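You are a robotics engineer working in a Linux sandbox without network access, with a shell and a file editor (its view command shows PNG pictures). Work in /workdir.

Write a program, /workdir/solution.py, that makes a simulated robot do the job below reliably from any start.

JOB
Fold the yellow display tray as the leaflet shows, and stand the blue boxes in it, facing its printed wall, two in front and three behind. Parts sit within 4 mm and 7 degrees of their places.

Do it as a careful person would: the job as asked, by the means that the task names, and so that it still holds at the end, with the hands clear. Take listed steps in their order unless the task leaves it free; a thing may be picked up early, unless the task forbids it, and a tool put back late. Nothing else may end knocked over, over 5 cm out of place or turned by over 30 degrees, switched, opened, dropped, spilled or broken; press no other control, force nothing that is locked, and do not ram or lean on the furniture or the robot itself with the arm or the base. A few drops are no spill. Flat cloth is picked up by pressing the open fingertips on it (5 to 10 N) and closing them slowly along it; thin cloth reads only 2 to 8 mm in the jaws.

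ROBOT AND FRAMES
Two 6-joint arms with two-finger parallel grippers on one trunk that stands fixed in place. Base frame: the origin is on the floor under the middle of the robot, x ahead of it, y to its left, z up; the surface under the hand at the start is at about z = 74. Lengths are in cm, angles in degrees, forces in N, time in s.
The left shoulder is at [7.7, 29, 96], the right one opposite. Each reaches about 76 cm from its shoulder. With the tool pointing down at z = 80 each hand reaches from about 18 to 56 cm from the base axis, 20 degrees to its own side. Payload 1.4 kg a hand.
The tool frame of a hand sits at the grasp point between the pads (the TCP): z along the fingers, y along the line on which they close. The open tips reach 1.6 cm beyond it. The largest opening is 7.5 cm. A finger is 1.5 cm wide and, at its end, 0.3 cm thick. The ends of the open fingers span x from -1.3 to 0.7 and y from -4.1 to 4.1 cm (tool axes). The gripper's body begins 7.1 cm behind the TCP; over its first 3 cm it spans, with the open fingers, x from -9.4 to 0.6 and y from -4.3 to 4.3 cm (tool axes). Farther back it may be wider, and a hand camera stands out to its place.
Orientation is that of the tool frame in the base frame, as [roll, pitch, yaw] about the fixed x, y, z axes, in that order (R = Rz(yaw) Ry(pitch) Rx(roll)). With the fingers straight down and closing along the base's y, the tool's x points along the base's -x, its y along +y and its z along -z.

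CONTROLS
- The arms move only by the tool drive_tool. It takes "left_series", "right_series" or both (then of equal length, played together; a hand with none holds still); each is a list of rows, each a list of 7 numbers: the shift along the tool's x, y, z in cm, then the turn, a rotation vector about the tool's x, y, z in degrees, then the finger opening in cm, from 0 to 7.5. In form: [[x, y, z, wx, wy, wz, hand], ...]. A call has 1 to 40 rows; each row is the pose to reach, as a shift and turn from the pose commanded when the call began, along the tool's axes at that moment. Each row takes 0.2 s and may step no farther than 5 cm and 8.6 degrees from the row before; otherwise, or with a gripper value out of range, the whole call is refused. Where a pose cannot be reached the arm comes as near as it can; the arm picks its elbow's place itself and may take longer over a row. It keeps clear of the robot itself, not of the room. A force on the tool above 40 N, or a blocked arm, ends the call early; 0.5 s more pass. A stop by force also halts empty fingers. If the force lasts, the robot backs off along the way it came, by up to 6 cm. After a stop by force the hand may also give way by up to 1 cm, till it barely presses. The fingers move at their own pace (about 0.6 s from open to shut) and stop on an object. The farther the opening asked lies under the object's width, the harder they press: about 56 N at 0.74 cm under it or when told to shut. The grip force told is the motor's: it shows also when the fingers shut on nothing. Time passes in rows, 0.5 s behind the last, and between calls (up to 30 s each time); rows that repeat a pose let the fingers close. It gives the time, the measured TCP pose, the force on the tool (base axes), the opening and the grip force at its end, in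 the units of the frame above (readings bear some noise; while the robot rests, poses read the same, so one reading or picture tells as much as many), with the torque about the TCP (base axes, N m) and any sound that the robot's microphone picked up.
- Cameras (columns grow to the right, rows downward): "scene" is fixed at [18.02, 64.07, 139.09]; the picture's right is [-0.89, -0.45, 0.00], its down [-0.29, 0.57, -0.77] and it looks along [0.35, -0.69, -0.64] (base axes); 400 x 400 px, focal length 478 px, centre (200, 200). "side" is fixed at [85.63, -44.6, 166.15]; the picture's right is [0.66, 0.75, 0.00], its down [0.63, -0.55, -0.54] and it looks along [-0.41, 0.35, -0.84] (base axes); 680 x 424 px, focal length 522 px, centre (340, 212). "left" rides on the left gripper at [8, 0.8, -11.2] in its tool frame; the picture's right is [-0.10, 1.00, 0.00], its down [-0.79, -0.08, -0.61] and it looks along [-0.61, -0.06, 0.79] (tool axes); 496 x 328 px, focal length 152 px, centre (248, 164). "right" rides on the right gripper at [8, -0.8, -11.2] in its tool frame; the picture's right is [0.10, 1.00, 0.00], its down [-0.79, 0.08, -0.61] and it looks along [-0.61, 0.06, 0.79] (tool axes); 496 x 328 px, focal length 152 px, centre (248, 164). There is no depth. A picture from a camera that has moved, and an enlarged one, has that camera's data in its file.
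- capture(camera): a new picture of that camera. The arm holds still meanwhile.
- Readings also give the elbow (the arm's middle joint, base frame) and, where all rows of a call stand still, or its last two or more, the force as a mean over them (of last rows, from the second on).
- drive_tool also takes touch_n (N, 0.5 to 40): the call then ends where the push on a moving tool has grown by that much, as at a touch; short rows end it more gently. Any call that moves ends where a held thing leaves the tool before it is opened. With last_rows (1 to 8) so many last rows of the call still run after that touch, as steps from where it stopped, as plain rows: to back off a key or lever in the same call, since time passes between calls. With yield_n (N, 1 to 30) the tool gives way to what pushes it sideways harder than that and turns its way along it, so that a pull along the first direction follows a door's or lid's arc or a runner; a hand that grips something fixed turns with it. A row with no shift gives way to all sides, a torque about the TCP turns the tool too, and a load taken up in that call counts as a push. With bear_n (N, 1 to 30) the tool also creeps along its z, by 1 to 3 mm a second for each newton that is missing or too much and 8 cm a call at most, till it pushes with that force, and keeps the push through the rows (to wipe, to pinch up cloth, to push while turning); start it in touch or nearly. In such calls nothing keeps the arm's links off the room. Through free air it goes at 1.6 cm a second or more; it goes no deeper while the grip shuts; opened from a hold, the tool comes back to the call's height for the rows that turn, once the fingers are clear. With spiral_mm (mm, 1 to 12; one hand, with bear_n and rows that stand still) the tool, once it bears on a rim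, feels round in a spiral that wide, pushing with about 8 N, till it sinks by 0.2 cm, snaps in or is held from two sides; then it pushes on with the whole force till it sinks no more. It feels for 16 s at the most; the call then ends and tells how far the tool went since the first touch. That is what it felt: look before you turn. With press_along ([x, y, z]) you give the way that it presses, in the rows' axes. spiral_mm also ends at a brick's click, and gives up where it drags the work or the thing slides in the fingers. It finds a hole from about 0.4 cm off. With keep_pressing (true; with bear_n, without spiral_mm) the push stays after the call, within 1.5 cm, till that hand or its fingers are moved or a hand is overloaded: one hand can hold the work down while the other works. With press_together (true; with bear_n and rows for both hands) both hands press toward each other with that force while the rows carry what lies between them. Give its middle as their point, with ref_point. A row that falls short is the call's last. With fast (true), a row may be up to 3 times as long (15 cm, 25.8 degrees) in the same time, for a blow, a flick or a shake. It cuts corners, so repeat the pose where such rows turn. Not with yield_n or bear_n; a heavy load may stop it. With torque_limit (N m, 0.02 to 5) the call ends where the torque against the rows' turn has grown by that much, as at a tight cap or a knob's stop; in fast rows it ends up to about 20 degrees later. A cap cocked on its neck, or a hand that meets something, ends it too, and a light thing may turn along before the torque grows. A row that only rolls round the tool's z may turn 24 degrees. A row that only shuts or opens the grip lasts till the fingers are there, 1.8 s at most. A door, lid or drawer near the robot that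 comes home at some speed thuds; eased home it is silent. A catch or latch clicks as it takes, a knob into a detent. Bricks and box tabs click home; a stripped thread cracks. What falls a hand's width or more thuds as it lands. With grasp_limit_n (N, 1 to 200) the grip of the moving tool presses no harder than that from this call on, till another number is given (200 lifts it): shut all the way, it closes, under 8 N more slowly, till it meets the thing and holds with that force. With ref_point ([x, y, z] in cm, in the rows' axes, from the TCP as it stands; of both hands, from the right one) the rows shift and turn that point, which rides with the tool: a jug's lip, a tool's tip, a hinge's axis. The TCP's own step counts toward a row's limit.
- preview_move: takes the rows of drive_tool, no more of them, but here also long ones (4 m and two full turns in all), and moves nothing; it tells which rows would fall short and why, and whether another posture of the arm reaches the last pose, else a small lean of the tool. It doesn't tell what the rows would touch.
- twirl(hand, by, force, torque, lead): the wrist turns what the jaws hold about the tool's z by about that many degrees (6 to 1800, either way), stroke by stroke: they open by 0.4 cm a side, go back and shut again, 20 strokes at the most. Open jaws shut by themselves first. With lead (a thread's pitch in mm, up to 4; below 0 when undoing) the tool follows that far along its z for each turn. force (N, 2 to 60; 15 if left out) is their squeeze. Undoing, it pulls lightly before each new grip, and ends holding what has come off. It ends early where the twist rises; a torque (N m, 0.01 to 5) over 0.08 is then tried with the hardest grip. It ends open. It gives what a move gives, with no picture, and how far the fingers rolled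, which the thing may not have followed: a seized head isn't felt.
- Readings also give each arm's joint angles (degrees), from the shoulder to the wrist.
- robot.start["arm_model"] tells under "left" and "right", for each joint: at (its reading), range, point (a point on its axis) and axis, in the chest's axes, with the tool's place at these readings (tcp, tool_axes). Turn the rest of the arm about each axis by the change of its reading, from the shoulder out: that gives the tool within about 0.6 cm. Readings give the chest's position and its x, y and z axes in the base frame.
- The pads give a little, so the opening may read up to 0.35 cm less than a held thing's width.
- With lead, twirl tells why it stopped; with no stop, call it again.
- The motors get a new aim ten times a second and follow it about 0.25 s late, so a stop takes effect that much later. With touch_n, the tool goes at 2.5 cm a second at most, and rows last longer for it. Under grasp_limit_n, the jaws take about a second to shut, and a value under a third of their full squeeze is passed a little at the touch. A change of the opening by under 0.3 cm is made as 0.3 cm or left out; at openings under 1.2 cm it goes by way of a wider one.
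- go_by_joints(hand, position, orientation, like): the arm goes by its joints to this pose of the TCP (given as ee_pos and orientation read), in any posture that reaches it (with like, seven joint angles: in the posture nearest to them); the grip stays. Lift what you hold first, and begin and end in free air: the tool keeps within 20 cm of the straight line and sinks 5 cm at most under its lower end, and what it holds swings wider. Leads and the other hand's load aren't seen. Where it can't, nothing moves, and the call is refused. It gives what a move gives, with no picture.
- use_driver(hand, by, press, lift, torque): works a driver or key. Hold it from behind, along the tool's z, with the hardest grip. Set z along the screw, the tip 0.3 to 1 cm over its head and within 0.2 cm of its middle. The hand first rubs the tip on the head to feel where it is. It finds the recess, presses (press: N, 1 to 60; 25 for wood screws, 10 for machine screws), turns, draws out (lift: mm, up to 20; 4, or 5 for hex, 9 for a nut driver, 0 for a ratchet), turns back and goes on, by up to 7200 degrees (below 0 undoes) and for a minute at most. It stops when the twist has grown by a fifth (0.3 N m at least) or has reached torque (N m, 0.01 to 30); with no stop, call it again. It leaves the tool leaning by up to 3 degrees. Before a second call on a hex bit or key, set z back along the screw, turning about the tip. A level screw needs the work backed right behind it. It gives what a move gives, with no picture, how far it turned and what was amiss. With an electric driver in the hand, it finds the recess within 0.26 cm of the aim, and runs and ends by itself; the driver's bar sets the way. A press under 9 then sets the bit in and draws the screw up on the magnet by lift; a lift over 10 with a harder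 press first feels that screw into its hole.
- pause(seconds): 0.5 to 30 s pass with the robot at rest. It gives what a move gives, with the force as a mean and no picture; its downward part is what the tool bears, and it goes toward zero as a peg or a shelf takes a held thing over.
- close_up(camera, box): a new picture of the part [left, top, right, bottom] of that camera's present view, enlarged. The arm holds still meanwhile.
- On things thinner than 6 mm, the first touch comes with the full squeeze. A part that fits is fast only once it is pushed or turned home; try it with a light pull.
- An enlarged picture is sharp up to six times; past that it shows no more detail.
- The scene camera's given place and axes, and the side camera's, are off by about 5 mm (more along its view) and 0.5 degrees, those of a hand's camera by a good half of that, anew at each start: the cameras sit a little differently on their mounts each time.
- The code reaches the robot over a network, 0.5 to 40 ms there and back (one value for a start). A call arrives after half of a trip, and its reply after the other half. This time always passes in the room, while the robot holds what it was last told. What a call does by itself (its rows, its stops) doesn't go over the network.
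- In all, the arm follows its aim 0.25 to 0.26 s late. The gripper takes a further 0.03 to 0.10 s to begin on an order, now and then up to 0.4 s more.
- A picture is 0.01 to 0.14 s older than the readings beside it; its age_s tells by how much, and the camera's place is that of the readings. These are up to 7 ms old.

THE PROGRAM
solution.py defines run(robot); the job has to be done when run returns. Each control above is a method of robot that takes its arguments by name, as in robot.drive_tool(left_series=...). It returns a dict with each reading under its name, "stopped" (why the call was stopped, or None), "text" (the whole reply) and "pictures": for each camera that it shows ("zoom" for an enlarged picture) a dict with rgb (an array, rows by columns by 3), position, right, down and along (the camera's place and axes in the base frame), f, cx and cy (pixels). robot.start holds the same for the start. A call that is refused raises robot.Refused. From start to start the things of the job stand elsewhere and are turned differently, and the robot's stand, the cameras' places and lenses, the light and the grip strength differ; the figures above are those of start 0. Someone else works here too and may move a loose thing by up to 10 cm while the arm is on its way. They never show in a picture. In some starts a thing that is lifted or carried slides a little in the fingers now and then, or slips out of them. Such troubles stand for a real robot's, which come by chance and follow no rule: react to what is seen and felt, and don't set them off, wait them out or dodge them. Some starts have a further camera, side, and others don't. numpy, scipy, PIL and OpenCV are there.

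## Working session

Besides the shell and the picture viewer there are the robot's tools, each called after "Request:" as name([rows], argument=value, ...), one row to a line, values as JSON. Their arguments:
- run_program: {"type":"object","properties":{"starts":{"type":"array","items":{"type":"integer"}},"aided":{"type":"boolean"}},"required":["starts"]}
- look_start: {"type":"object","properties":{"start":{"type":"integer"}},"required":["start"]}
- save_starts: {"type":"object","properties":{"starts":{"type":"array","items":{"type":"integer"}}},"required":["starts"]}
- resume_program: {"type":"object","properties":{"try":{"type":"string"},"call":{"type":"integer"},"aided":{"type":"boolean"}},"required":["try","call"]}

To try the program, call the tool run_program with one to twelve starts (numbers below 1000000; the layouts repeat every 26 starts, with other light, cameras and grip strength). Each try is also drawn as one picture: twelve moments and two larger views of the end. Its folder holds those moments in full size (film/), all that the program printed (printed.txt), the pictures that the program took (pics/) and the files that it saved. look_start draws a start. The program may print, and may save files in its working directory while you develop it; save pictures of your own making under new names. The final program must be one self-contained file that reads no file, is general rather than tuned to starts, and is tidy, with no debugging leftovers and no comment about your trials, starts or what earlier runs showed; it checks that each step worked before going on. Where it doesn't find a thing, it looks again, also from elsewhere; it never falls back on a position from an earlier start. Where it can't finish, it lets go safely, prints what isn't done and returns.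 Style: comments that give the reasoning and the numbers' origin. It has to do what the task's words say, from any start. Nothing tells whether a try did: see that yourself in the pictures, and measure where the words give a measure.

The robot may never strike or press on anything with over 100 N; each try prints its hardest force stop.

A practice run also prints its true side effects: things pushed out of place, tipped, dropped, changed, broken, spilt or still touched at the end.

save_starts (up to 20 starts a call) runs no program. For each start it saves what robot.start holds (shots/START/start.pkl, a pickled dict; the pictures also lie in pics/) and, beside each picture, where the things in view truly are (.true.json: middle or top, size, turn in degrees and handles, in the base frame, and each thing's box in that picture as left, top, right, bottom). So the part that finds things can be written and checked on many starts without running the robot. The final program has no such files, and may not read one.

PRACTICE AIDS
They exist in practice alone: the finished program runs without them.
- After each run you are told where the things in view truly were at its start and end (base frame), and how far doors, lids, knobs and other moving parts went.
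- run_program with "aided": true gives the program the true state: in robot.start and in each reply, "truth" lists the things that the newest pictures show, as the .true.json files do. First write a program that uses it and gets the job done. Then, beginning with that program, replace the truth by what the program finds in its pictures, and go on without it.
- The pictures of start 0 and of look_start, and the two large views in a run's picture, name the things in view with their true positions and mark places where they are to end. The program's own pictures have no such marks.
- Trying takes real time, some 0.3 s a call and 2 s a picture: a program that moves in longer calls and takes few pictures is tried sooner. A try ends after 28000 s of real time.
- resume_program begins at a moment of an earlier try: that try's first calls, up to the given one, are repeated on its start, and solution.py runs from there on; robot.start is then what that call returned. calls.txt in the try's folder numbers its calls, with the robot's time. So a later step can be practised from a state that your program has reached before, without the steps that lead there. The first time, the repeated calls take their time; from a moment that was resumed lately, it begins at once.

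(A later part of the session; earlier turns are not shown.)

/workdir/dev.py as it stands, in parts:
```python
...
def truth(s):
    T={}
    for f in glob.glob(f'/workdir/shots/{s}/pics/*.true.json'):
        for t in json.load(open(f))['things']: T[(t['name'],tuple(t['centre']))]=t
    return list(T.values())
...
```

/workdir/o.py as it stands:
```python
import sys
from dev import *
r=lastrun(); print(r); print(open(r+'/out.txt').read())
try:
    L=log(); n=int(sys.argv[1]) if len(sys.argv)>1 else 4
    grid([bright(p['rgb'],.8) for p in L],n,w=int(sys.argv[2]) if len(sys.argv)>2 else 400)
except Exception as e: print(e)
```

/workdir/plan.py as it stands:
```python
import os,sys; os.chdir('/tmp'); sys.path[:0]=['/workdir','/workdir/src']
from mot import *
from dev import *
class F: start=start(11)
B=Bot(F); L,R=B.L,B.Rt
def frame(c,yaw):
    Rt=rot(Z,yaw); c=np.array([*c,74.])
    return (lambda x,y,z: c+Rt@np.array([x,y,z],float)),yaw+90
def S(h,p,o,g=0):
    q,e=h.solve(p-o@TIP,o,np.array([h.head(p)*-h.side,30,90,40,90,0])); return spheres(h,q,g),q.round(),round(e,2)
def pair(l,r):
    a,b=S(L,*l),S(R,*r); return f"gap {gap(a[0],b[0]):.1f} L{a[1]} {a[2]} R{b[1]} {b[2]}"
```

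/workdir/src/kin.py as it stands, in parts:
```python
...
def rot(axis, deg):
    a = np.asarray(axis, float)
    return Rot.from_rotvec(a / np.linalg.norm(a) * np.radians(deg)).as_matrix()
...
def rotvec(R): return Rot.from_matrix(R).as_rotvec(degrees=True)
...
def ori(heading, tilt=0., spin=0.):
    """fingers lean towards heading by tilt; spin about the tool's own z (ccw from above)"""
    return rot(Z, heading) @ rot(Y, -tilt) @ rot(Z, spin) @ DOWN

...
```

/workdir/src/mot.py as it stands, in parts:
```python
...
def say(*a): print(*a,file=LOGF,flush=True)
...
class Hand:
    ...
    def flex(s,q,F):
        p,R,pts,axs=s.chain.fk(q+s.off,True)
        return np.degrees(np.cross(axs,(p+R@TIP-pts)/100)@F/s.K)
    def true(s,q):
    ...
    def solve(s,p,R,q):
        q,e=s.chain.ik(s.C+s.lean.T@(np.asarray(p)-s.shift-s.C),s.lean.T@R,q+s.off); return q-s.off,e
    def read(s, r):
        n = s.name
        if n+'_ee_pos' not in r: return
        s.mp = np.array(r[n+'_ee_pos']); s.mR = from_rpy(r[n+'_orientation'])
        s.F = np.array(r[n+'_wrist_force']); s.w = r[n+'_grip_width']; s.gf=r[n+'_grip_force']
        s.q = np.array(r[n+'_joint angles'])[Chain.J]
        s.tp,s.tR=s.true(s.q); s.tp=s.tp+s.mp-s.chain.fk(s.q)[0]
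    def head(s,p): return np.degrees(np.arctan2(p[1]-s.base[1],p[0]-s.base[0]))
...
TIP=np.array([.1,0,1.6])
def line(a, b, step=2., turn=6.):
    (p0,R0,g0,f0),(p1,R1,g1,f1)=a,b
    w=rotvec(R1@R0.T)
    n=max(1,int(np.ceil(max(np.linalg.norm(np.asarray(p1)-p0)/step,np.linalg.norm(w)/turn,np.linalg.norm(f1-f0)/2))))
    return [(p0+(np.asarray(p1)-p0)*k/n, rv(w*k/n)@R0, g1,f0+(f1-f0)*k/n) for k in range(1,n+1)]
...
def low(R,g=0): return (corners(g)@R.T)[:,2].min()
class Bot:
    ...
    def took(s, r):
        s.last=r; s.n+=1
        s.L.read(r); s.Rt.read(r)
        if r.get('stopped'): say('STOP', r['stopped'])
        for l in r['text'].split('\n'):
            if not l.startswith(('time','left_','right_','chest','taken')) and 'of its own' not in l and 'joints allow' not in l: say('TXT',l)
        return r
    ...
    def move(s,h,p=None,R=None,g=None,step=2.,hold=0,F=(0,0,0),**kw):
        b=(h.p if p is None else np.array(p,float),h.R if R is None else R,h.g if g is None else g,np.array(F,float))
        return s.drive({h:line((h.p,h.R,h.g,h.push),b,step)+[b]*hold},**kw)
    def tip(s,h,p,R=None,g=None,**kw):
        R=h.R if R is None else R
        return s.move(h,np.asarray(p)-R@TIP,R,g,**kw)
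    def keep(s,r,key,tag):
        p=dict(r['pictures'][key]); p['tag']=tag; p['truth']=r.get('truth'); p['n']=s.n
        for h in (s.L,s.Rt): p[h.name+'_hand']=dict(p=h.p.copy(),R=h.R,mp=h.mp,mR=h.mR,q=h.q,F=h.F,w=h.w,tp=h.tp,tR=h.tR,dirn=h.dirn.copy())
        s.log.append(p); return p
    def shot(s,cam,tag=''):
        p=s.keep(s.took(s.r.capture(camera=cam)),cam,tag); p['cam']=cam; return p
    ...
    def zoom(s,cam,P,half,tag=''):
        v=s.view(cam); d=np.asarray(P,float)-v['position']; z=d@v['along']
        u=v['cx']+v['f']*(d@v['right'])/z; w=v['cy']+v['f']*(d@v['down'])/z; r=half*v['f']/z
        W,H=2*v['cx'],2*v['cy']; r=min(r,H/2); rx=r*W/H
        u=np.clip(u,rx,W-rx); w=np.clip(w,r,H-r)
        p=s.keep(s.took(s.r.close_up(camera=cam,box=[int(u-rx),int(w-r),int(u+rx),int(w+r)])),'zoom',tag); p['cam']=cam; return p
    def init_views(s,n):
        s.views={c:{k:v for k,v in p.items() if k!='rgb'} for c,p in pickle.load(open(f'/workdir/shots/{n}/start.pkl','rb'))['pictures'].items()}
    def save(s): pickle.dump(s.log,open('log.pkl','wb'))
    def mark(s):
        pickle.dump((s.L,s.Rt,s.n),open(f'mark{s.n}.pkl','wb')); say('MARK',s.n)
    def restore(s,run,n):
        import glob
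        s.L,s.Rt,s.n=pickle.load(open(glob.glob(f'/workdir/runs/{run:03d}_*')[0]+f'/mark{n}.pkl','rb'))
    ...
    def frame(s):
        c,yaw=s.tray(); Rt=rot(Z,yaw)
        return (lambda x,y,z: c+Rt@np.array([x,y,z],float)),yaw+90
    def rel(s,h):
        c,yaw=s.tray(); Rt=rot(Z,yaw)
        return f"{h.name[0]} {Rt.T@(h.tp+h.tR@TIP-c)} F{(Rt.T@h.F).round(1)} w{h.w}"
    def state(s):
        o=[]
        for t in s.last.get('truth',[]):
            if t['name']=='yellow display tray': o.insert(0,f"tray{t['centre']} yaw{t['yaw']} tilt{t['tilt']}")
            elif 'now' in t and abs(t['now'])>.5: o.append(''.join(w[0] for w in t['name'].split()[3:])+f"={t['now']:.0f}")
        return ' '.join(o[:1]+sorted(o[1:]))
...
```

View /workdir/start0/pics/000_scene.png

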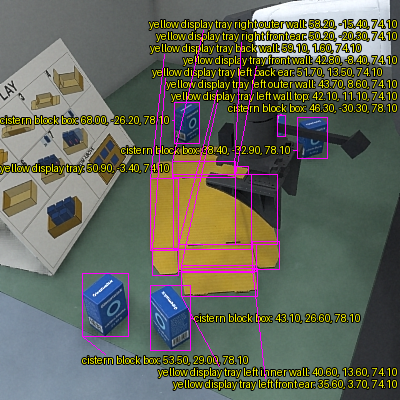

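```bash
cd /workdir; ls pics runs; ls runs/016*; python3 -c "
from dev import *
for t in truth(11): print(t)
"
```

```text
pics:
m.png
m2.png

runs:
003_start5
004_start8
005_start9
006_start9
007_start11
008_start11
009_start11
010_start11
011_start11
012_start11
013_start11
014_start11
015_start11
016_start11
calls.txt
film
film.png
log.pkl
out.txt
pics
printed.txt
solution.py
{'name': 'yellow display tray', 'centre': [47.2, -6.9, 74.1], 'size': [22.6, 13.8, 0.3], 'yaw': -91.0, 'tilt': 0, 'foot_top_z': [74.0, 74.3], 'box': [136, 128, 240, 178]}
{'name': 'cistern block box', 'centre': [40.4, 20.1, 78.1], 'size': [5.4, 3.6, 8.2], 'yaw': -107.0, 'tilt': 0, 'foot_top_z': [74.0, 82.2], 'box': [288, 109, 333, 148]}
{'name': 'cistern block box', 'centre': [49.7, 25.2, 78.1], 'size': [5.4, 3.6, 8.2], 'yaw': -81.0, 'tilt': 0, 'foot_top_z': [74.0, 82.2], 'box': [306, 142, 344, 178]}
{'name': 'cistern block box', 'centre': [28.3, -24.8, 78.1], 'size': [5.4, 3.6, 8.2], 'yaw': -69.0, 'tilt': 0, 'foot_top_z': [74.0, 82.2], 'box': [0, 70, 82, 122]}
{'name': 'cistern block box', 'centre': [41.0, -40.0, 78.1], 'size': [5.4, 3.6, 8.2], 'yaw': -106.0, 'tilt': 0, 'foot_top_z': [74.0, 82.2], 'box': [0, 144, 69, 182]}
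{'name': 'cistern block box', 'centre': [57.0, -37.3, 78.1], 'size': [5.4, 3.6, 8.2], 'yaw': -111.0, 'tilt': 0, 'foot_top_z': [74.0, 82.2], 'box': [77, 186, 121, 219]}
{'name': 'yellow display tray left front ear', 'centre': [38.1, 7.4, 74.1], 'handles': [[38.6, 10.0, 74.1]], 'moves': 'turns', 'axis': [1.0, -0.02, 0.0], 'pivot': [37.9, 4.3, 74.1], 'now': 0.0, 'shut_open': [90.0, 0.0], 'box': [228, 105, 260, 127]}
{'name': 'yellow display tray left outer wall', 'centre': [47.6, 7.1, 74.1], 'moves': 'turns', 'axis': [1.0, -0.02, 0.0], 'pivot': [47.5, 4.4, 74.1], 'now': 0.0, 'shut_open': [90.0, 0.0], 'box': [233, 125, 259, 172]}
{'name': 'yellow display tray left wall top', 'centre': [47.6, 10.1, 74.1], 'moves': 'turns', 'axis': [1.0, -0.02, 0.0], 'pivot': [47.6, 9.7, 74.1], 'now': 0.0, 'shut_open': [90.0, 0.0], 'box': [257, 127, 261, 169]}
{'name': 'yellow display tray front wall', 'centre': [37.7, -6.7, 74.1], 'moves': 'turns', 'axis': [0.02, 1.0, 0.0], 'pivot': [40.3, -6.8, 74.1], 'now': 0.0, 'shut_open': [90.0, 0.0], 'box': [123, 105, 232, 138]}
{'name': 'yellow display tray left inner wall', 'centre': [47.7, 13.0, 74.1], 'handles': [[47.8, 14.8, 74.1]], 'moves': 'turns', 'axis': [1.0, -0.02, 0.0], 'pivot': [47.6, 10.4, 74.1], 'now': 0.0, 'shut_open': [90.0, 0.0], 'box': [260, 125, 283, 169]}
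{'name': 'yellow display tray left back ear', 'centre': [57.0, 6.9, 74.1], 'handles': [[56.7, 9.6, 74.1]], 'moves': 'turns', 'axis': [1.0, -0.02, 0.0], 'pivot': [57.1, 3.8, 74.1], 'now': 0.0, 'shut_open': [90.0, 0.0], 'box': [240, 170, 262, 183]}
{'name': 'yellow display tray back wall', 'centre': [56.8, -7.1, 74.1], 'moves': 'turns', 'axis': [-0.02, -1.0, 0.0], 'pivot': [54.1, -7.1, 74.1], 'now': 0.0, 'shut_open': [90.0, 0.0], 'box': [165, 171, 241, 186]}
{'name': 'yellow display tray right front ear', 'centre': [37.5, -20.8, 74.1], 'handles': [[37.8, -23.4, 74.1]], 'moves': 'turns', 'axis': [-1.0, 0.02, 0.0], 'pivot': [37.3, -17.7, 74.1], 'now': 0.0, 'shut_open': [90.0, 0.0], 'box': [100, 117, 137, 139]}
{'name': 'yellow display tray right outer wall', 'centre': [46.9, -20.9, 74.1], 'moves': 'turns', 'axis': [-1.0, 0.02, 0.0], 'pivot': [47.0, -18.2, 74.1], 'now': 0.0, 'shut_open': [90.0, 0.0], 'box': [113, 137, 163, 180]}
{'name': 'yellow display tray right wall top', 'centre': [46.8, -23.9, 74.1], 'moves': 'turns', 'axis': [-1.0, 0.02, 0.0], 'pivot': [46.8, -23.5, 74.1], 'now': 0.0, 'shut_open': [90.0, 0.0], 'box': [112, 141, 145, 179]}
```

```bash
cd /workdir; cat > solution.py <<'E'
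import sys; sys.path.insert(0,'/workdir/src')
from mot import *
def run(robot):
    B=Bot(robot); B.init_views(11); B.restore(13,27); L,R=B.L,B.Rt
    T,a=B.frame(); V=lambda x,y,z:T(x,y,z)-T(0,0,0)
    def ang(n):
        v=[t['now'] for t in B.last['truth'] if n in t['name']]
        return v[0] if v else None
    def lift(name,hx,r,y,lean,g,f,angs):
        T,a=B.frame()
        say('== ',name,lean,g,f,B.state())
        o=rot(V(0,1,0),lean)@ori(a,0); z0=(o@TIP)[2]-low(o)
        sh=o[:,1]*g/2*np.sign(o[:,1]@V(-1,0,0)); e=.0 if g==0 else -.3
        B.move(R,R.p+[0,0,3]); B.tip(R,T(hx+r+.8,y,5)+sh,o,g); B.shot('right')
        B.tip(R,T(hx+r+.6,y,z0)+sh,step=.7)
        B.tip(R,T(hx+r+e+.3,y,z0)+sh,step=.3,F=V(-2,0,-2))
        B.tip(R,T(hx+r+e+.3,y,z0)+sh,step=.3,F=V(-f,0,-1)); say(B.rel(R),ang(name)); B.zoom('right',T(hx+r,y,0),4)
        for an in angs:
            t=np.radians(an)
            B.tip(R,T(hx+r*np.cos(t)+e+.3,y,z0+r*np.sin(t))+sh,F=V(-f*np.cos(t)-.3*np.sin(t),0,.3*np.cos(t)-f*np.sin(t)*.5))
            say(an,B.rel(R),B.state())
            if an>10 and ang(name)<3: break
        B.zoom('right',R.mp,6)
        B.move(R,R.p+V(3,0,0),step=.5); say('released',B.state()); B.shot('right')
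        B.move(R,R.p+[0,0,5]);
    lift('right front ear',11,6.55,-9.1,7,4,4,(1,3,5,8,12,16,20,25,30,35,40,45,50))
    lift('right outer wall',11.3,11.2,0,7,4,5,(1,2,4,6,8,10,12,15,18,21,25,30,35,40))
    B.mark()
    B.save()
E
```

```text
(no output)
```

Request:
resume_program(try="013_start11", call=27, aided=true)

```text
start 11: the program ran to its end; ended at 76 s after 46 calls; force stops 0; side effects: offer tray is still touched; picture: runs/017_start11/film.png
truly, at the start (base frame, cm): yellow display tray middle [47.2, -6.9, 74.1], turned -91.0 degrees; cistern block box middle [40.4, 20.1, 78.1], turned -107.0 degrees; cistern block box middle [49.7, 25.2, 78.1], turned -81.0 degrees; cistern block box middle [28.3, -24.8, 78.1], turned -69.0 degrees; cistern block box middle [41.0, -40.0, 78.1], turned -106.0 degrees; cistern block box middle [57.0, -37.3, 78.1], turned -111.0 degrees; yellow display tray left front ear middle [38.1, 7.4, 74.1], turned to 0.0 degrees (shut 90.0, open 0.0); yellow display tray left outer wall middle [47.6, 7.1, 74.1], turned to 0.0 degrees (shut 90.0, open 0.0); yellow display tray left wall top middle [47.6, 10.1, 74.1], turned to 0.0 degrees (shut 90.0, open 0.0); yellow display tray front wall middle [37.7, -6.7, 74.1], turned to 0.0 degrees (shut 90.0, open 0.0); yellow display tray left inner wall middle [47.7, 13.0, 74.1], turned to 0.0 degrees (shut 90.0, open 0.0); yellow display tray left back ear middle [57.0, 6.9, 74.1], turned to 0.0 degrees (shut 90.0, open 0.0); yellow display tray back wall middle [56.8, -7.1, 74.1], turned to 0.0 degrees (shut 90.0, open 0.0); yellow display tray right front ear middle [37.5, -20.8, 74.1], turned to 0.0 degrees (shut 90.0, open 0.0); yellow display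 tray right outer wall middle [46.9, -20.9, 74.1], turned to 0.0 degrees (shut 90.0, open 0.0); yellow display tray right wall top middle [46.8, -23.9, 74.1], turned to 0.0 degrees (shut 90.0, open 0.0)
truly, at the end (base frame, cm): yellow display tray middle [43.4, -3.0, 74.1], turned -100.0 degrees; cistern block box middle [39.5, 20.9, 78.1], turned -111.0 degrees; cistern block box middle [49.7, 25.2, 78.1], turned -81.0 degrees; cistern block box middle [28.3, -24.8, 78.1], turned -69.0 degrees; cistern block box middle [41.0, -40.0, 78.1], turned -106.0 degrees; cistern block box middle [57.0, -37.3, 78.1], turned -111.0 degrees; yellow display tray back wall middle [52.8, -4.7, 74.2], turned to 0.0 degrees (shut 90.0, open 0.0); yellow display tray left outer wall middle [45.9, 10.8, 74.2], turned to 0.0 degrees (shut 90.0, open 0.0); yellow display tray right inner wall middle [39.8, -22.6, 74.2], turned to -0.3 degrees (shut 90.0, open 0.0); yellow display tray front wall middle [34.0, -1.3, 74.2], turned to 0.0 degrees (shut 90.0, open 0.0); yellow display tray left back ear middle [55.2, 9.2, 74.2], turned to 0.0 degrees (shut 90.0, open 0.0); yellow display tray right wall top middle [40.3, -19.7, 74.2], turned to -0.5 degrees (shut 90.0, open 0.0); yellow display tray left wall top middle [46.4, 13.7, 74.2], turned to 0.1 degrees (shut 90.0, open 0.0); yellow display tray right outer wall middle [40.8, -16.8, 74.2], turned to 0.6 degrees (shut 90.0, open 0.0); yellow display tray left front ear middle [36.6, 12.5, 74.2], turned to 0.0 degrees (shut 90.0, open 0.0); yellow display tray left inner wall middle [46.9, 16.6, 74.2], turned to 0.0 degrees (shut 90.0, open 0.0)
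truly, parts that move: yellow display tray left front ear turns from 90 (shut) to 0 (open) degrees: 0 at the start, 0 to 0 on the way, 0 at the end; yellow display tray left outer wall turns from 90 (shut) to 0 (open) degrees: 0 at the start, 0 to 0 on the way, 0 at the end; yellow display tray left wall top turns from 90 (shut) to 0 (open) degrees: 0 at the start, 0 to 0.1 on the way, 0.1 at the end; yellow display tray front wall turns from 90 (shut) to 0 (open) degrees: 0 at the start, 0 to 0 on the way, 0 at the end; yellow display tray left inner wall turns from 90 (shut) to 0 (open) degrees: 0 at the start, 0 to 0 on the way, 0 at the end; yellow display tray left back ear turns from 90 (shut) to 0 (open) degrees: 0 at the start, 0 to 0 on the way, 0 at the end; yellow display tray back wall turns from 90 (shut) to 0 (open) degrees: 0 at the start, 0 to 0 on the way, 0 at the end; yellow display tray right front ear turns from 90 (shut) to 0 (open) degrees: 0 at the start, 0 to 51.1 on the way, 21.5 at the end
```

```bash
cd /workdir; python3 o.py
```

```text
/workdir/runs/017_start11
==  right front ear 7 4 4 tray[43.4, -3.0, 74.1] yaw-100.0 tilt0
r [15.26 -9.23  0.31] F[ 4.9 -3.2  0.9] w4.03 0.1
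1 r [15.23 -9.21  0.39] F[ 4.8  0.6 -3.9] w4.03 tray[43.4, -3.0, 74.1] yaw-100.0 tilt0 rfe=1
3 r [15.23 -9.19  0.7 ] F[ 4.   0.1 -1.8] w4.03 tray[43.4, -3.0, 74.1] yaw-100.0 tilt0 rfe=4
5 r [15.2  -9.19  0.9 ] F[ 3.9 -0.1 -2.4] w4.03 tray[43.4, -3.0, 74.1] yaw-100.0 tilt0 rfe=5
8 r [15.17 -9.17  1.2 ] F[ 2.   1.1 -4.2] w4.03 tray[43.4, -3.0, 74.1] yaw-100.0 tilt0 rfe=8
12 r [15.11 -9.2   1.63] F[ 1.5  1.9 -3.3] w4.03 tray[43.4, -3.0, 74.1] yaw-100.0 tilt0 rfe=12
16 r [15.01 -9.19  2.11] F[ 3.4 -0.6 -1.5] w4.03 tray[43.4, -3.0, 74.1] yaw-100.0 tilt0 rfe=16
20 r [14.89 -9.2   2.46] F[ 4.  -0.6 -2.3] w4.03 tray[43.4, -3.0, 74.1] yaw-100.0 tilt0 rfe=19
25 r [14.66 -9.16  3.13] F[ 3.9 -0.9 -1.1] w4.03 tray[43.4, -3.0, 74.1] yaw-100.0 tilt0 rfe=25
30 r [14.39 -9.17  3.61] F[ 3.9 -0.3 -0.5] w4.03 tray[43.4, -3.0, 74.1] yaw-100.0 tilt0 rfe=30
35 r [14.13 -9.18  4.03] F[ 4.1 -0.9 -2.3] w4.03 tray[43.4, -3.0, 74.1] yaw-100.0 tilt0 rfe=35
40 r [13.74 -9.18  4.54] F[ 3.8 -2.  -0.4] w4.03 tray[43.4, -3.0, 74.1] yaw-100.0 tilt0 rfe=41
45 r [13.4  -9.19  4.96] F[ 3.3  0.6 -0.6] w4.03 tray[43.4, -3.0, 74.1] yaw-100.0 tilt0 rfe=45
50 r [12.92 -9.15  5.37] F[ 2.3 -2.   0.5] w4.03 tray[43.4, -3.0, 74.1] yaw-100.0 tilt0 rfe=51
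released tray[43.4, -3.0, 74.1] yaw-100.0 tilt0 rfe=22
==  right outer wall 7 4 5 tray[43.4, -3.0, 74.1] yaw-100.0 tilt0 rfe=22
r [20.26 -0.07  0.29] F[ 4.5 -2.   0.7] w4.03 0.0
1 r [20.22 -0.07  0.39] F[ 4.8  0.6 -2.4] w4.03 tray[43.4, -3.0, 74.1] yaw-100.0 tilt0 rfe=22
2 r [20.25 -0.06  0.69] F[ 4.8  1.  -2. ] w4.03 tray[43.4, -3.0, 74.1] yaw-100.0 tilt0 rfe=22 row=2
4 r [20.23 -0.07  0.99] F[ 4.1  1.  -2.5] w4.03 tray[43.4, -3.0, 74.1] yaw-100.0 tilt0 rfe=22 riw=1 row=3 rwt=1
6 r [20.18 -0.06  1.3 ] F[ 4.6  0.6 -2.7] w4.03 tray[43.4, -3.0, 74.1] yaw-100.0 tilt0 rfe=22 riw=2 row=4 rwt=2
8 r [20.16 -0.08  1.7 ] F[ 5.2  0.4 -1.7] w4.03 tray[43.4, -3.0, 74.1] yaw-100.0 tilt0 rfe=22 riw=2 row=5 rwt=3
10 r [20.1  -0.06  2.14] F[ 3.7  1.1 -1.5] w4.03 tray[43.4, -3.0, 74.1] yaw-100.0 tilt0 rfe=22 riw=3 row=6 rwt=4
12 r [20.05 -0.05  2.39] F[ 4.5 -1.1 -2.5] w4.03 tray[43.4, -3.0, 74.1] yaw-100.0 tilt0 rfe=22 riw=4 row=7 rwt=4
15 r [19.87 -0.06  3.04] F[ 4.2  1.3 -2.5] w4.03 tray[43.4, -3.0, 74.1] yaw-100.0 tilt0 rfe=22 riw=6 row=9 rwt=6
18 r [19.67 -0.06  3.59] F[ 4.3  0.  -2. ] w4.03 tray[43.4, -3.0, 74.1] yaw-100.0 tilt0 rfe=22 riw=7 row=10 rwt=8
21 r [19.45 -0.06  4.22] F[ 3.8  2.3 -2.3] w4.03 tray[43.4, -3.0, 74.1] yaw-100.0 tilt0 rfe=22 riw=9 row=12 rwt=10
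25 r [17.72 -0.12  5.17] F[-0.2  2.9 -2.2] w4.0 tray[43.4, -3.0, 74.1] yaw-100.0 tilt0 rfe=22 row=1
released tray[43.4, -3.0, 74.1] yaw-100.0 tilt0 rfe=22 row=1
MARK 73
```

View /workdir/pics/m.png

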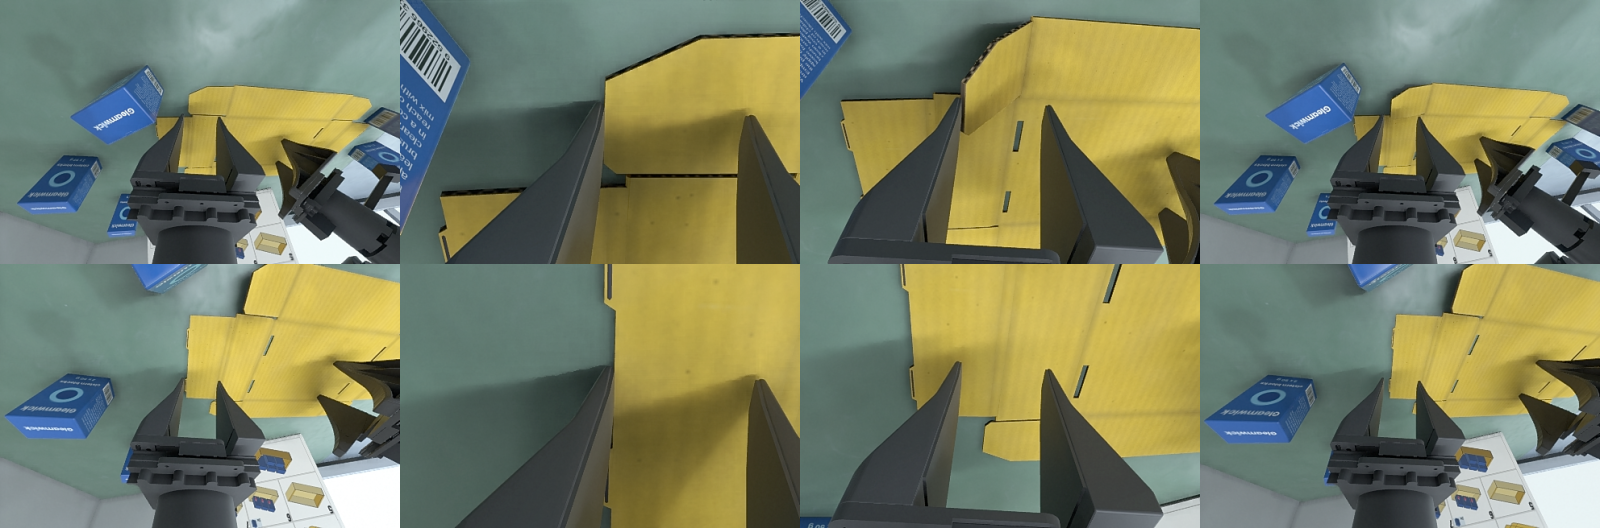

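```bash
cd /workdir; cat > solution.py <<'E'
import sys; sys.path.insert(0,'/workdir/src')
from mot import *
def run(robot):
    B=Bot(robot); B.init_views(11); B.restore(17,73); L,R=B.L,B.Rt
    T,a=B.frame(); V=lambda x,y,z:T(x,y,z)-T(0,0,0)
    hx,r,y=11,6.55,-9.1
    g=4
    def pose(x,z,lean):
        o=rot(V(0,1,0),lean)@ori(a,0)
        sh=o[:,1]*g/2*np.sign(o[:,1]@V(-1,0,0))
        return T(x,y,z)+sh,o
    B.tip(R,*pose(19,6,15)); B.tip(R,*pose(18,1.2,15),step=1)
    for an in (22,30,40,50,60,70):
        t=np.radians(an); B.tip(R,*pose(hx+r*np.cos(t)-.3,r*np.sin(t)-1.2,15),F=V(-3,0,0))
    say(B.rel(R),B.state())
    for top in (80,95,110,125,140):
        t=np.radians(top); B.tip(R,*pose(hx+5*np.cos(t),5*np.sin(t),15),step=.5); say(top,B.rel(R),B.state())
        B.zoom('right',T(hx,y,3),6)
        t=np.radians(top-45); B.tip(R,*pose(hx+7*np.cos(t)+.5,5*np.sin(t),15),step=.5); say('  back',B.state())
        B.took(robot.pause(seconds=3)); say('  later',B.state())
    B.took(robot.pause(seconds=20)); say('  later',B.state())
    B.mark()
    B.save()
E
```

```text
(no output)
```

Request:
resume_program(try="017_start11", call=73, aided=true)

```text
start 11: the program ran to its end; ended at 149 s after 29 calls; force stops 0; side effects: offer tray is still touched; offer tray right front ear is still touched; picture: runs/018_start11/film.png
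truly, at the start (base frame, cm): yellow display tray middle [47.2, -6.9, 74.1], turned -91.0 degrees; cistern block box middle [40.4, 20.1, 78.1], turned -107.0 degrees; cistern block box middle [49.7, 25.2, 78.1], turned -81.0 degrees; cistern block box middle [28.3, -24.8, 78.1], turned -69.0 degrees; cistern block box middle [41.0, -40.0, 78.1], turned -106.0 degrees; cistern block box middle [57.0, -37.3, 78.1], turned -111.0 degrees; yellow display tray left front ear middle [38.1, 7.4, 74.1], turned to 0.0 degrees (shut 90.0, open 0.0); yellow display tray left outer wall middle [47.6, 7.1, 74.1], turned to 0.0 degrees (shut 90.0, open 0.0); yellow display tray left wall top middle [47.6, 10.1, 74.1], turned to 0.0 degrees (shut 90.0, open 0.0); yellow display tray front wall middle [37.7, -6.7, 74.1], turned to 0.0 degrees (shut 90.0, open 0.0); yellow display tray left inner wall middle [47.7, 13.0, 74.1], turned to 0.0 degrees (shut 90.0, open 0.0); yellow display tray left back ear middle [57.0, 6.9, 74.1], turned to 0.0 degrees (shut 90.0, open 0.0); yellow display tray back wall middle [56.8, -7.1, 74.1], turned to 0.0 degrees (shut 90.0, open 0.0); yellow display tray right front ear middle [37.5, -20.8, 74.1], turned to 0.0 degrees (shut 90.0, open 0.0); yellow display tray right outer wall middle [46.9, -20.9, 74.1], turned to 0.0 degrees (shut 90.0, open 0.0); yellow display tray right wall top middle [46.8, -23.9, 74.1], turned to 0.0 degrees (shut 90.0, open 0.0)
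truly, at the end (base frame, cm): yellow display tray middle [43.4, -3.0, 74.1], turned -100.0 degrees; cistern block box middle [39.5, 20.9, 78.1], turned -111.0 degrees; cistern block box middle [49.7, 25.2, 78.1], turned -81.0 degrees; cistern block box middle [28.3, -24.8, 78.1], turned -69.0 degrees; cistern block box middle [41.0, -40.0, 78.1], turned -106.0 degrees; cistern block box middle [57.0, -37.3, 78.1], turned -111.0 degrees; yellow display tray right front ear middle [32.1, -12.2, 77.2], turned to 88.8 degrees (shut 90.0, open 0.0); yellow display tray back wall middle [52.8, -4.7, 74.2], turned to 0.0 degrees (shut 90.0, open 0.0); yellow display tray left outer wall middle [45.9, 10.8, 74.2], turned to 0.0 degrees (shut 90.0, open 0.0); yellow display tray front wall middle [33.9, -1.3, 74.1], turned to -0.0 degrees (shut 90.0, open 0.0); yellow display tray right outer wall middle [40.8, -16.8, 74.2], turned to 0.6 degrees (shut 90.0, open 0.0); yellow display tray left back ear middle [55.2, 9.1, 74.2], turned to 0.0 degrees (shut 90.0, open 0.0); yellow display tray left wall top middle [46.4, 13.7, 74.2], turned to 0.1 degrees (shut 90.0, open 0.0); yellow display tray right wall top middle [40.3, -19.7, 74.2], turned to -0.5 degrees (shut 90.0, open 0.0); yellow display tray left front ear middle [36.6, 12.5, 74.2], turned to 0.0 degrees (shut 90.0, open 0.0); yellow display tray right inner wall middle [39.8, -22.6, 74.2], turned to -0.3 degrees (shut 90.0, open 0.0)
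truly, parts that move: yellow display tray left front ear turns from 90 (shut) to 0 (open) degrees: 0 at the start, 0 to 0 on the way, 0 at the end; yellow display tray left outer wall turns from 90 (shut) to 0 (open) degrees: 0 at the start, 0 to 0 on the way, 0 at the end; yellow display tray left wall top turns from 90 (shut) to 0 (open) degrees: 0 at the start, 0 to 0.1 on the way, 0.1 at the end; yellow display tray front wall turns from 90 (shut) to 0 (open) degrees: 0 at the start, 0 to 0 on the way, -0 at the end; yellow display tray left inner wall turns from 90 (shut) to 0 (open) degrees: 0 at the start, 0 to 0 on the way, 0 at the end; yellow display tray left back ear turns from 90 (shut) to 0 (open) degrees: 0 at the start, 0 to 0 on the way, 0 at the end; yellow display tray back wall turns from 90 (shut) to 0 (open) degrees: 0 at the start, 0 to 0 on the way, 0 at the end; yellow display tray right front ear turns from 90 (shut) to 0 (open) degrees: 0 at the start, 0 to 138.8 on the way, 88.8 at the end
```

```bash
cd /workdir; python3 o.py 5 320
```

```text
/workdir/runs/018_start11
r [ 9.87 -8.67  5.76] F[ 2.8 -1.4 -2.1] w4.0 tray[43.4, -3.0, 74.1] yaw-100.0 tilt0 rfe=81 row=1
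80 r [10.22 -8.94  5.34] F[ 1.8 -2.3 -0.7] w4.0 tray[43.4, -3.0, 74.1] yaw-100.0 tilt0 rfe=76 row=1
  back tray[43.4, -3.0, 74.1] yaw-100.0 tilt0 rfe=40 row=1
  later tray[43.4, -3.0, 74.1] yaw-100.0 tilt0 rfe=40 row=1
95 r [ 9.11 -9.19  5.23] F[ 2.7 -1.7 -0.3] w4.0 tray[43.4, -3.0, 74.1] yaw-100.0 tilt0 rfe=89 row=1
  back tray[43.4, -3.0, 74.1] yaw-100.0 tilt0 rfe=44 row=1
  later tray[43.4, -3.0, 74.1] yaw-100.0 tilt0 rfe=44 row=1
110 r [ 7.84 -9.22  5.07] F[ 2.  -2.3  0.1] w4.0 tray[43.4, -3.0, 74.1] yaw-100.0 tilt0 rfe=105 row=1
  back tray[43.4, -3.0, 74.1] yaw-100.0 tilt0 rfe=55 row=1
  later tray[43.4, -3.0, 74.1] yaw-100.0 tilt0 rfe=55 row=1
125 r [ 6.73 -9.28  4.46] F[ 3.3 -2.5  0.1] w4.0 tray[43.4, -3.0, 74.1] yaw-100.0 tilt0 rfe=121 row=1
  back tray[43.4, -3.0, 74.1] yaw-100.0 tilt0 rfe=71 row=1
  later tray[43.4, -3.0, 74.1] yaw-100.0 tilt0 rfe=71 row=1
140 r [ 5.68 -9.16  3.59] F[ 4.5 -3.2 -0.3] w4.0 tray[43.4, -3.0, 74.1] yaw-100.0 tilt0 rfe=139 row=1
  back tray[43.4, -3.0, 74.1] yaw-100.0 tilt0 rfe=90 row=1
  later tray[43.4, -3.0, 74.1] yaw-100.0 tilt0 rfe=90 row=1
  later tray[43.4, -3.0, 74.1] yaw-100.0 tilt0 rfe=89 row=1
MARK 102
```

```bash
cd /workdir
python3 - <<'E'
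import re
s=open('/workdir/src/mot.py').read()
s=s.replace("""        return np.degrees(np.cross(axs,(p+R@TIP-pts)/100)@F/s.K)""","""        F=W(F); return np.degrees((np.cross(axs,p+R@TIP-pts)@F[:3]+axs@F[3:])/100/s.K)""")
s=s.replace("""def line(a, b""","""def W(F): return np.r_[F,np.zeros(6-len(F))].astype(float)
def line(a, b""")
s=s.replace("""    w=rotvec(R1@R0.T)
""","""    w=rotvec(R1@R0.T); f0,f1=W(f0),W(f1)
""")
s=s.replace("np.linalg.norm(f1-f0)/2","np.linalg.norm((f1-f0)/[2,2,2,30,30,30])")
s=s.replace("step=2., turn=6.","step=2., turn=5.")
s=s.replace("""    def keep(s,r""","""    def finger(s,h,p,R,y,g=None,F=(0,0,0),M=(0,0,0),**kw):
        \"\"\"put the point at tool y (tip level) at p, with force F there\"\"\"
        d=R[:,1]*y
        return s.tip(h,np.asarray(p)-d,R,g,F=np.r_[F,np.cross(d,F)+M],**kw)
    def keep(s,r""")
s=s.replace("""F{(Rt.T@h.F).round(1)} w{h.w}\"""","""F{(Rt.T@h.F).round(1)} y{(Rt.T@h.tR[:,1])} w{h.w} g{h.gf}\"""")
open('/workdir/src/mot.py','w').write(s)
E
cat > solution.py <<'E'
import sys; sys.path.insert(0,'/workdir/src')
from mot import *
def run(robot):
    B=Bot(robot); B.init_views(11); B.restore(13,27); L,R=B.L,B.Rt
    T,a=B.frame(); V=lambda x,y,z:T(x,y,z)-T(0,0,0)
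    B.move(L,L.p); B.move(L,L.p+[0,0,10]); B.tip(L,T(-20,-3,14),ori(a-90,0))
    x=2; o0=ori(a+90,0); sg=np.sign(o0[:,1]@V(0,1,0)); ax=V(-1,0,0)
    O=lambda r: rot(ax,r)@o0
    g=6.8; yi=-6.2; D=22
    B.finger(R,T(x,yi,3),O(-2),sg*g/2,g); B.shot('right'); B.mark()
    B.finger(R,T(x,yi,.25),O(-2),sg*g/2,step=.7)
    B.finger(R,T(x,yi,.25),O(-2),sg*g/2,F=V(0,0,-8),M=-ax*25); say(B.rel(R),B.state())
    B.zoom('right',T(x,-9,0),4)
    B.finger(R,T(x,yi,.25),O(-2),sg*g/2,0,F=V(0,0,-D),M=-ax*20,grasp_limit_n=10) if 0 else None
    B.finger(R,T(x,yi,.25),O(-2),sg*g/2,F=V(0,0,-D),M=-ax*20); say(B.rel(R),B.state())
    B.finger(R,T(x,yi,.25),O(-2),sg*6.1/2,0,F=V(0,4,-D),M=-ax*20,grasp_limit_n=12,hold=5); say(B.rel(R),B.state())
    B.zoom('right',T(x,-9,0),4)
    for an in (2,5,10,15,20,25,30,35,40):
        m=70*np.radians(min(an,.4*an+9))
        B.finger(R,T(x,yi,.25),O(an-2),sg*R.w/2,0,F=V(0,4,-D),M=ax*m); say(an,B.rel(R),B.state())
        if R.w<4: break
    B.zoom('right',T(x,-9,2),4); B.shot('left')
    B.mark()
    B.save()
E
```

```text
(no output)
```

Request:
resume_program(try="013_start11", call=27, aided=true)

```text
start 11: the program crashed; ended at 60 s after 20 calls; force stops 1, the hardest at 70 N; side effects: none; picture: runs/019_start11/film.png
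truly, at the start (base frame, cm): yellow display tray middle [47.2, -6.9, 74.1], turned -91.0 degrees; cistern block box middle [40.4, 20.1, 78.1], turned -107.0 degrees; cistern block box middle [49.7, 25.2, 78.1], turned -81.0 degrees; cistern block box middle [28.3, -24.8, 78.1], turned -69.0 degrees; cistern block box middle [41.0, -40.0, 78.1], turned -106.0 degrees; cistern block box middle [57.0, -37.3, 78.1], turned -111.0 degrees; yellow display tray left front ear middle [38.1, 7.4, 74.1], turned to 0.0 degrees (shut 90.0, open 0.0); yellow display tray left outer wall middle [47.6, 7.1, 74.1], turned to 0.0 degrees (shut 90.0, open 0.0); yellow display tray left wall top middle [47.6, 10.1, 74.1], turned to 0.0 degrees (shut 90.0, open 0.0); yellow display tray front wall middle [37.7, -6.7, 74.1], turned to 0.0 degrees (shut 90.0, open 0.0); yellow display tray left inner wall middle [47.7, 13.0, 74.1], turned to 0.0 degrees (shut 90.0, open 0.0); yellow display tray left back ear middle [57.0, 6.9, 74.1], turned to 0.0 degrees (shut 90.0, open 0.0); yellow display tray back wall middle [56.8, -7.1, 74.1], turned to 0.0 degrees (shut 90.0, open 0.0); yellow display tray right front ear middle [37.5, -20.8, 74.1], turned to 0.0 degrees (shut 90.0, open 0.0); yellow display tray right outer wall middle [46.9, -20.9, 74.1], turned to 0.0 degrees (shut 90.0, open 0.0); yellow display tray right wall top middle [46.8, -23.9, 74.1], turned to 0.0 degrees (shut 90.0, open 0.0)
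truly, at the end (base frame, cm): yellow display tray middle [43.5, -2.9, 74.1], turned -101.0 degrees; cistern block box middle [39.5, 20.9, 78.1], turned -111.0 degrees; cistern block box middle [49.7, 25.2, 78.1], turned -81.0 degrees; cistern block box middle [28.3, -24.8, 78.1], turned -69.0 degrees; cistern block box middle [41.0, -40.0, 78.1], turned -106.0 degrees; cistern block box middle [57.0, -37.3, 78.1], turned -111.0 degrees; yellow display tray front wall middle [34.2, -1.1, 74.8], turned to 15.1 degrees (shut 90.0, open 0.0); yellow display tray right front ear middle [31.5, -14.9, 74.8], turned to 0.0 degrees (shut 90.0, open 0.0); yellow display tray right outer wall middle [40.7, -16.7, 74.2], turned to 0.0 degrees (shut 90.0, open 0.0); yellow display tray left inner wall middle [47.4, 16.6, 74.2], turned to 0.1 degrees (shut 90.0, open 0.0); yellow display tray left wall top middle [46.8, 13.7, 74.2], turned to 0.1 degrees (shut 90.0, open 0.0); yellow display tray right wall top middle [40.1, -19.6, 74.2], turned to 0.0 degrees (shut 90.0, open 0.0); yellow display tray left front ear middle [37.1, 12.7, 74.8], turned to 0.0 degrees (shut 90.0, open 0.0); yellow display tray left outer wall middle [46.2, 10.8, 74.2], turned to 0.1 degrees (shut 90.0, open 0.0); yellow display tray right inner wall middle [39.6, -22.5, 74.2], turned to 0.0 degrees (shut 90.0, open 0.0); yellow display tray back wall middle [52.8, -4.8, 74.2], turned to 0.0 degrees (shut 90.0, open 0.0)
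truly, parts that move: yellow display tray left front ear turns from 90 (shut) to 0 (open) degrees: 0 at the start, 0 to 0 on the way, 0 at the end; yellow display tray left outer wall turns from 90 (shut) to 0 (open) degrees: 0 at the start, 0 to 0.1 on the way, 0.1 at the end; yellow display tray left wall top turns from 90 (shut) to 0 (open) degrees: 0 at the start, 0 to 0.1 on the way, 0.1 at the end; yellow display tray front wall turns from 90 (shut) to 0 (open) degrees: 0 at the start, 0 to 38.7 on the way, 15.1 at the end; yellow display tray left inner wall turns from 90 (shut) to 0 (open) degrees: 0 at the start, 0 to 0.1 on the way, 0.1 at the end; yellow display tray left back ear turns from 90 (shut) to 0 (open) degrees: 0 at the start, 0 to 0 on the way, 0 at the end; yellow display tray back wall turns from 90 (shut) to 0 (open) degrees: 0 at the start, 0 to 0 on the way, 0 at the end; yellow display tray right front ear turns from 90 (shut) to 0 (open) degrees: 0 at the start, 0 to 0 on the way, 0 at the end
Traceback (most recent call last):
  File "solution.py", line 20, in run
    B.finger(R,T(x,yi,.25),O(an-2),sg*R.w/2,0,F=V(0,4,-D),M=ax*m); say(an,B.rel(R),B.state())
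    ~~~~~~~~^^^^^^^^^^^^^^^^^^^^^^^^^^^^^^^^^^^^^^^^^^^^^^^^^^^^^
  File "/workdir/src/mot.py", line 93, in finger
    return s.tip(h,np.asarray(p)-d,R,g,F=np.r_[F,np.cross(d,F)+M],**kw)
           ~~~~~^^^^^^^^^^^^^^^^^^^^^^^^^^^^^^^^^^^^^^^^^^^^^^^^^^^^^^^
  File "/workdir/src/mot.py", line 89, in tip
    return s.move(h,np.asarray(p)-R@TIP,R,g,**kw)
           ~~~~~~^^^^^^^^^^^^^^^^^^^^^^^^^^^^^^^^
  File "/workdir/src/mot.py", line 86, in move
    return s.drive({h:line((h.p,h.R,h.g,h.push),b,step)+[b]*hold},**kw)
           ~~~~~~~^^^^^^^^^^^^^^^^^^^^^^^^^^^^^^^^^^^^^^^^^^^^^^^^^^^^^
  File "/workdir/src/mot.py", line 79, in drive
    s.save(); raise RuntimeError('short')
              ^^^^^^^^^^^^^^^^^^^^^^^^^^^
RuntimeError: short
```

```bash
cd /workdir; python3 o.py 3 496
```

```text
/workdir/runs/019_start11
TXT the right forearm leant on something, up to 4 N
MARK 32
r [ 2.24 -9.74  0.16] F[-3.9  2.3 11. ] y[-0.01 -1.   -0.04] w6.77 g0.1 tray[43.4, -3.0, 74.2] yaw-100.0 tilt0
r [ 2.38 -9.93  0.05] F[-0.3  2.6 24.7] y[-0.   -1.   -0.03] w6.77 g0.0 tray[43.4, -3.0, 74.2] yaw-100.0 tilt0
r [ 2.49 -9.05  0.08] F[ 2.3 -5.5 23.3] y[ 0.01 -1.   -0.04] w5.77 g9.4 tray[43.2, -3.0, 74.2] yaw-101.0 tilt0
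2 r [ 2.49 -9.05  0.15] F[ 2.6 -6.4 21.3] y[ 0.01 -1.   -0.  ] w5.77 g8.8 tray[43.2, -3.0, 74.2] yaw-101.0 tilt0 fw=2
5 r [ 2.5  -9.05  0.32] F[ 1.9 -7.5 22.3] y[ 0.01 -1.    0.05] w5.74 g8.5 tray[43.2, -3.0, 74.1] yaw-101.0 tilt0 fw=6
10 r [ 2.49 -8.96  0.58] F[ 3.1 -8.2 23.1] y[ 0.01 -0.99  0.13] w5.74 g7.2 tray[43.2, -3.0, 74.1] yaw-101.0 tilt0 fw=11
15 r [ 2.45 -8.91  0.83] F[ 2.7 -6.4 22.7] y[ 0.02 -0.98  0.22] w5.7 g14.3 tray[43.2, -3.0, 74.1] yaw-101.0 tilt0 fw=17
20 r [ 2.44 -8.76  1.1 ] F[ 3.2 -7.6 23.2] y[ 0.02 -0.95  0.3 ] w5.66 g11.7 tray[43.2, -3.0, 74.1] yaw-101.0 tilt0 fw=22
25 r [ 2.43 -8.63  1.34] F[ 2.9 -7.4 22.5] y[ 0.02 -0.92  0.39] w5.62 g9.6 tray[43.2, -3.0, 74.1] yaw-101.0 tilt0 fw=28
30 r [ 2.44 -8.45  1.54] F[ 2.5 -5.4 21.7] y[ 0.02 -0.89  0.46] w5.59 g7.1 tray[43.2, -3.0, 74.1] yaw-101.0 tilt0 fw=33
IK short right 2.42469033510538
35 r [ 2.38 -8.31  1.71] F[-3.9 -0.4 24.5] y[ 0.01 -0.84  0.54] w5.4 g7.7 tray[43.2, -3.0, 74.1] yaw-101.0 tilt0 fw=39
IK short right 7.285903360660135
STOP stopped in row 1 (right hand): the force on the tool passed its limit at 70 N (the readings are from after the stop); the commanded pose is now the measured one
TXT stops so far: 1, the hardest at 70 N
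TXT stopped in row 1 (right hand): the force on the tool passed its limit at 70 N (the readings are from after the stop); the commanded pose is now the measured one
```

View /workdir/pics/m.png

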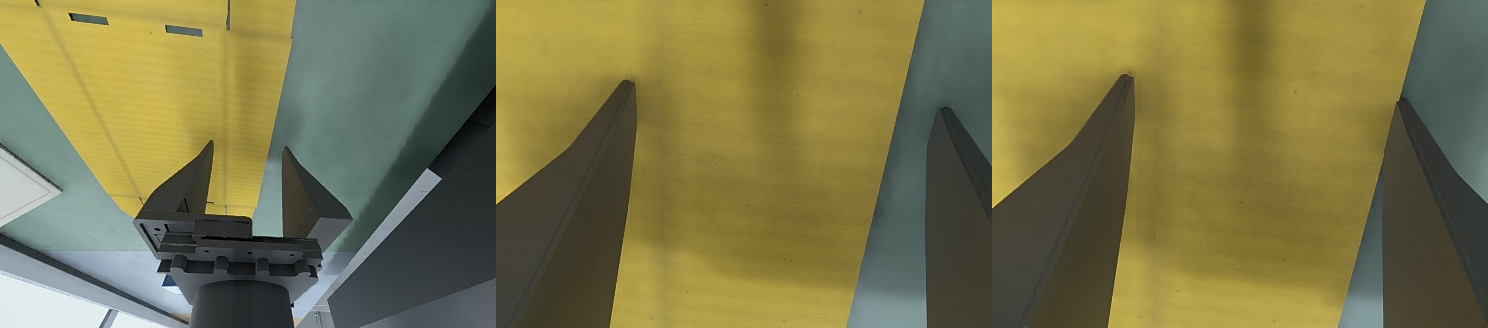

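```bash
cd /workdir
cat > /tmp/a.py <<'E'
import sys; sys.path.insert(0,'/workdir')
from plan import *
print(R.chain.lim.T, R.chain.pt, R.chain.ax, R.chain.tcp)
def ok(h,p,o,q0=None):
    q,e=h.solve(p-o@TIP,o,np.array([h.head(p)*-h.side*-1*-1,30,90,40,90,0]) if q0 is None else q0)
    m=min((q-h.chain.lim[:,0]).min(),(h.chain.lim[:,1]-q).min())
    return e<.05 and m>4,q
for xc in (34,37,40):
  T,a=frame((xc,0),-90)
  for sy in(-1,1):
    for x in(7,0,-7):
      s=''
      for cam in(90,-90):
        for tau in(0,15,30):
            ax=(T(1,0,0)-T(0,0,0))*sy; rs=[];q=None
            for rho in range(-20,80,5):
                o=rot(ax,rho)@rot(X,tau)@ori(a+cam)
                y=o[:,1]*np.sign(o[:,1]@(T(0,sy,0)-T(0,0,0)))
                k,q=ok(R,T(x,6.4*sy,.25)+y*2.8,o,q)
                if k: rs.append(rho)
            s+=f'  {cam}/{tau}:{(rs[0],rs[-1]) if rs else None}'
      print(xc,'front' if sy<0 else 'back ',x,s)
E
python3 /tmp/a.py
```

```text
[[-148.  -88.    2.  -88.    2. -118.]
 [ 173.  118.  175.   88.  178.  118.]] [[  5.99 -29.99  91.9 ]
 [  7.44 -31.37  95.99]
 [ 15.16 -38.75 120.13]
 [ 33.39 -56.17 119.27]
 [ 36.3  -58.95 111.91]
 [ 33.46 -56.27 108.34]] [[ 0.    0.    1.  ]
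 [ 0.69  0.72  0.  ]
 [ 0.69  0.72  0.  ]
 [ 0.69  0.72  0.  ]
 [-0.72  0.69 -0.01]
 [ 0.   -0.01 -1.  ]] [ 29.1  -56.42  95.22]
34 front 7   90/0:(-20, 45)  90/15:(-20, 50)  90/30:(-20, 60)  -90/0:(45, 50)  -90/15:(35, 55)  -90/30:(30, 65)
34 front 0   90/0:(-20, 35)  90/15:(-20, 50)  90/30:(-20, 60)  -90/0:None  -90/15:(55, 55)  -90/30:(60, 65)
34 front -7   90/0:(-20, 25)  90/15:(-20, 45)  90/30:(-20, 60)  -90/0:None  -90/15:None  -90/30:None
34 back  7   90/0:(-15, 75)  90/15:(-20, 70)  90/30:(-20, 60)  -90/0:(-20, 65)  -90/15:(-20, 60)  -90/30:(-20, 55)
34 back  0   90/0:None  90/15:None  90/30:(-20, 65)  -90/0:(75, 75)  -90/15:(60, 65)  -90/30:(40, 60)
34 back  -7   90/0:None  90/15:None  90/30:(-20, 75)  -90/0:None  -90/15:(65, 75)  -90/30:(55, 70)
37 front 7   90/0:(-20, 40)  90/15:(-20, 45)  90/30:(-20, 55)  -90/0:(40, 45)  -90/15:(30, 50)  -90/30:(20, 60)
37 front 0   90/0:(-20, 30)  90/15:(-20, 45)  90/30:(-20, 55)  -90/0:None  -90/15:None  -90/30:(55, 60)
37 front -7   90/0:(-20, 20)  90/15:(-20, 35)  90/30:(-20, 50)  -90/0:None  -90/15:None  -90/30:None
37 back  7   90/0:(-10, 75)  90/15:(-20, 70)  90/30:(-20, 60)  -90/0:(-20, 70)  -90/15:(-20, 60)  -90/30:(-20, 60)
37 back  0   90/0:None  90/15:None  90/30:(-20, 70)  -90/0:None  -90/15:(55, 70)  -90/30:(35, 65)
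37 back  -7   90/0:None  90/15:(0, 75)  90/30:None  -90/0:(75, 75)  -90/15:None  -90/30:(55, 70)
40 front 7   90/0:(-20, 35)  90/15:(-20, 40)  90/30:(-20, 50)  -90/0:(35, 40)  -90/15:(25, 50)  -90/30:(10, 55)
40 front 0   90/0:(-20, 25)  90/15:(-20, 40)  90/30:(-20, 50)  -90/0:None  -90/15:None  -90/30:(50, 55)
40 front -7   90/0:(-20, 15)  90/15:(-20, 30)  90/30:(-20, 45)  -90/0:None  -90/15:None  -90/30:None
40 back  7   90/0:(-5, 75)  90/15:None  90/30:(-20, 65)  -90/0:None  -90/15:(-20, 65)  -90/30:(-20, 65)
40 back  0   90/0:None  90/15:(-5, 75)  90/30:(-15, 70)  -90/0:None  -90/15:None  -90/30:(-20, 70)
40 back  -7   90/0:None  90/15:None  90/30:(-5, 75)  -90/0:None  -90/15:None  -90/30:None
```

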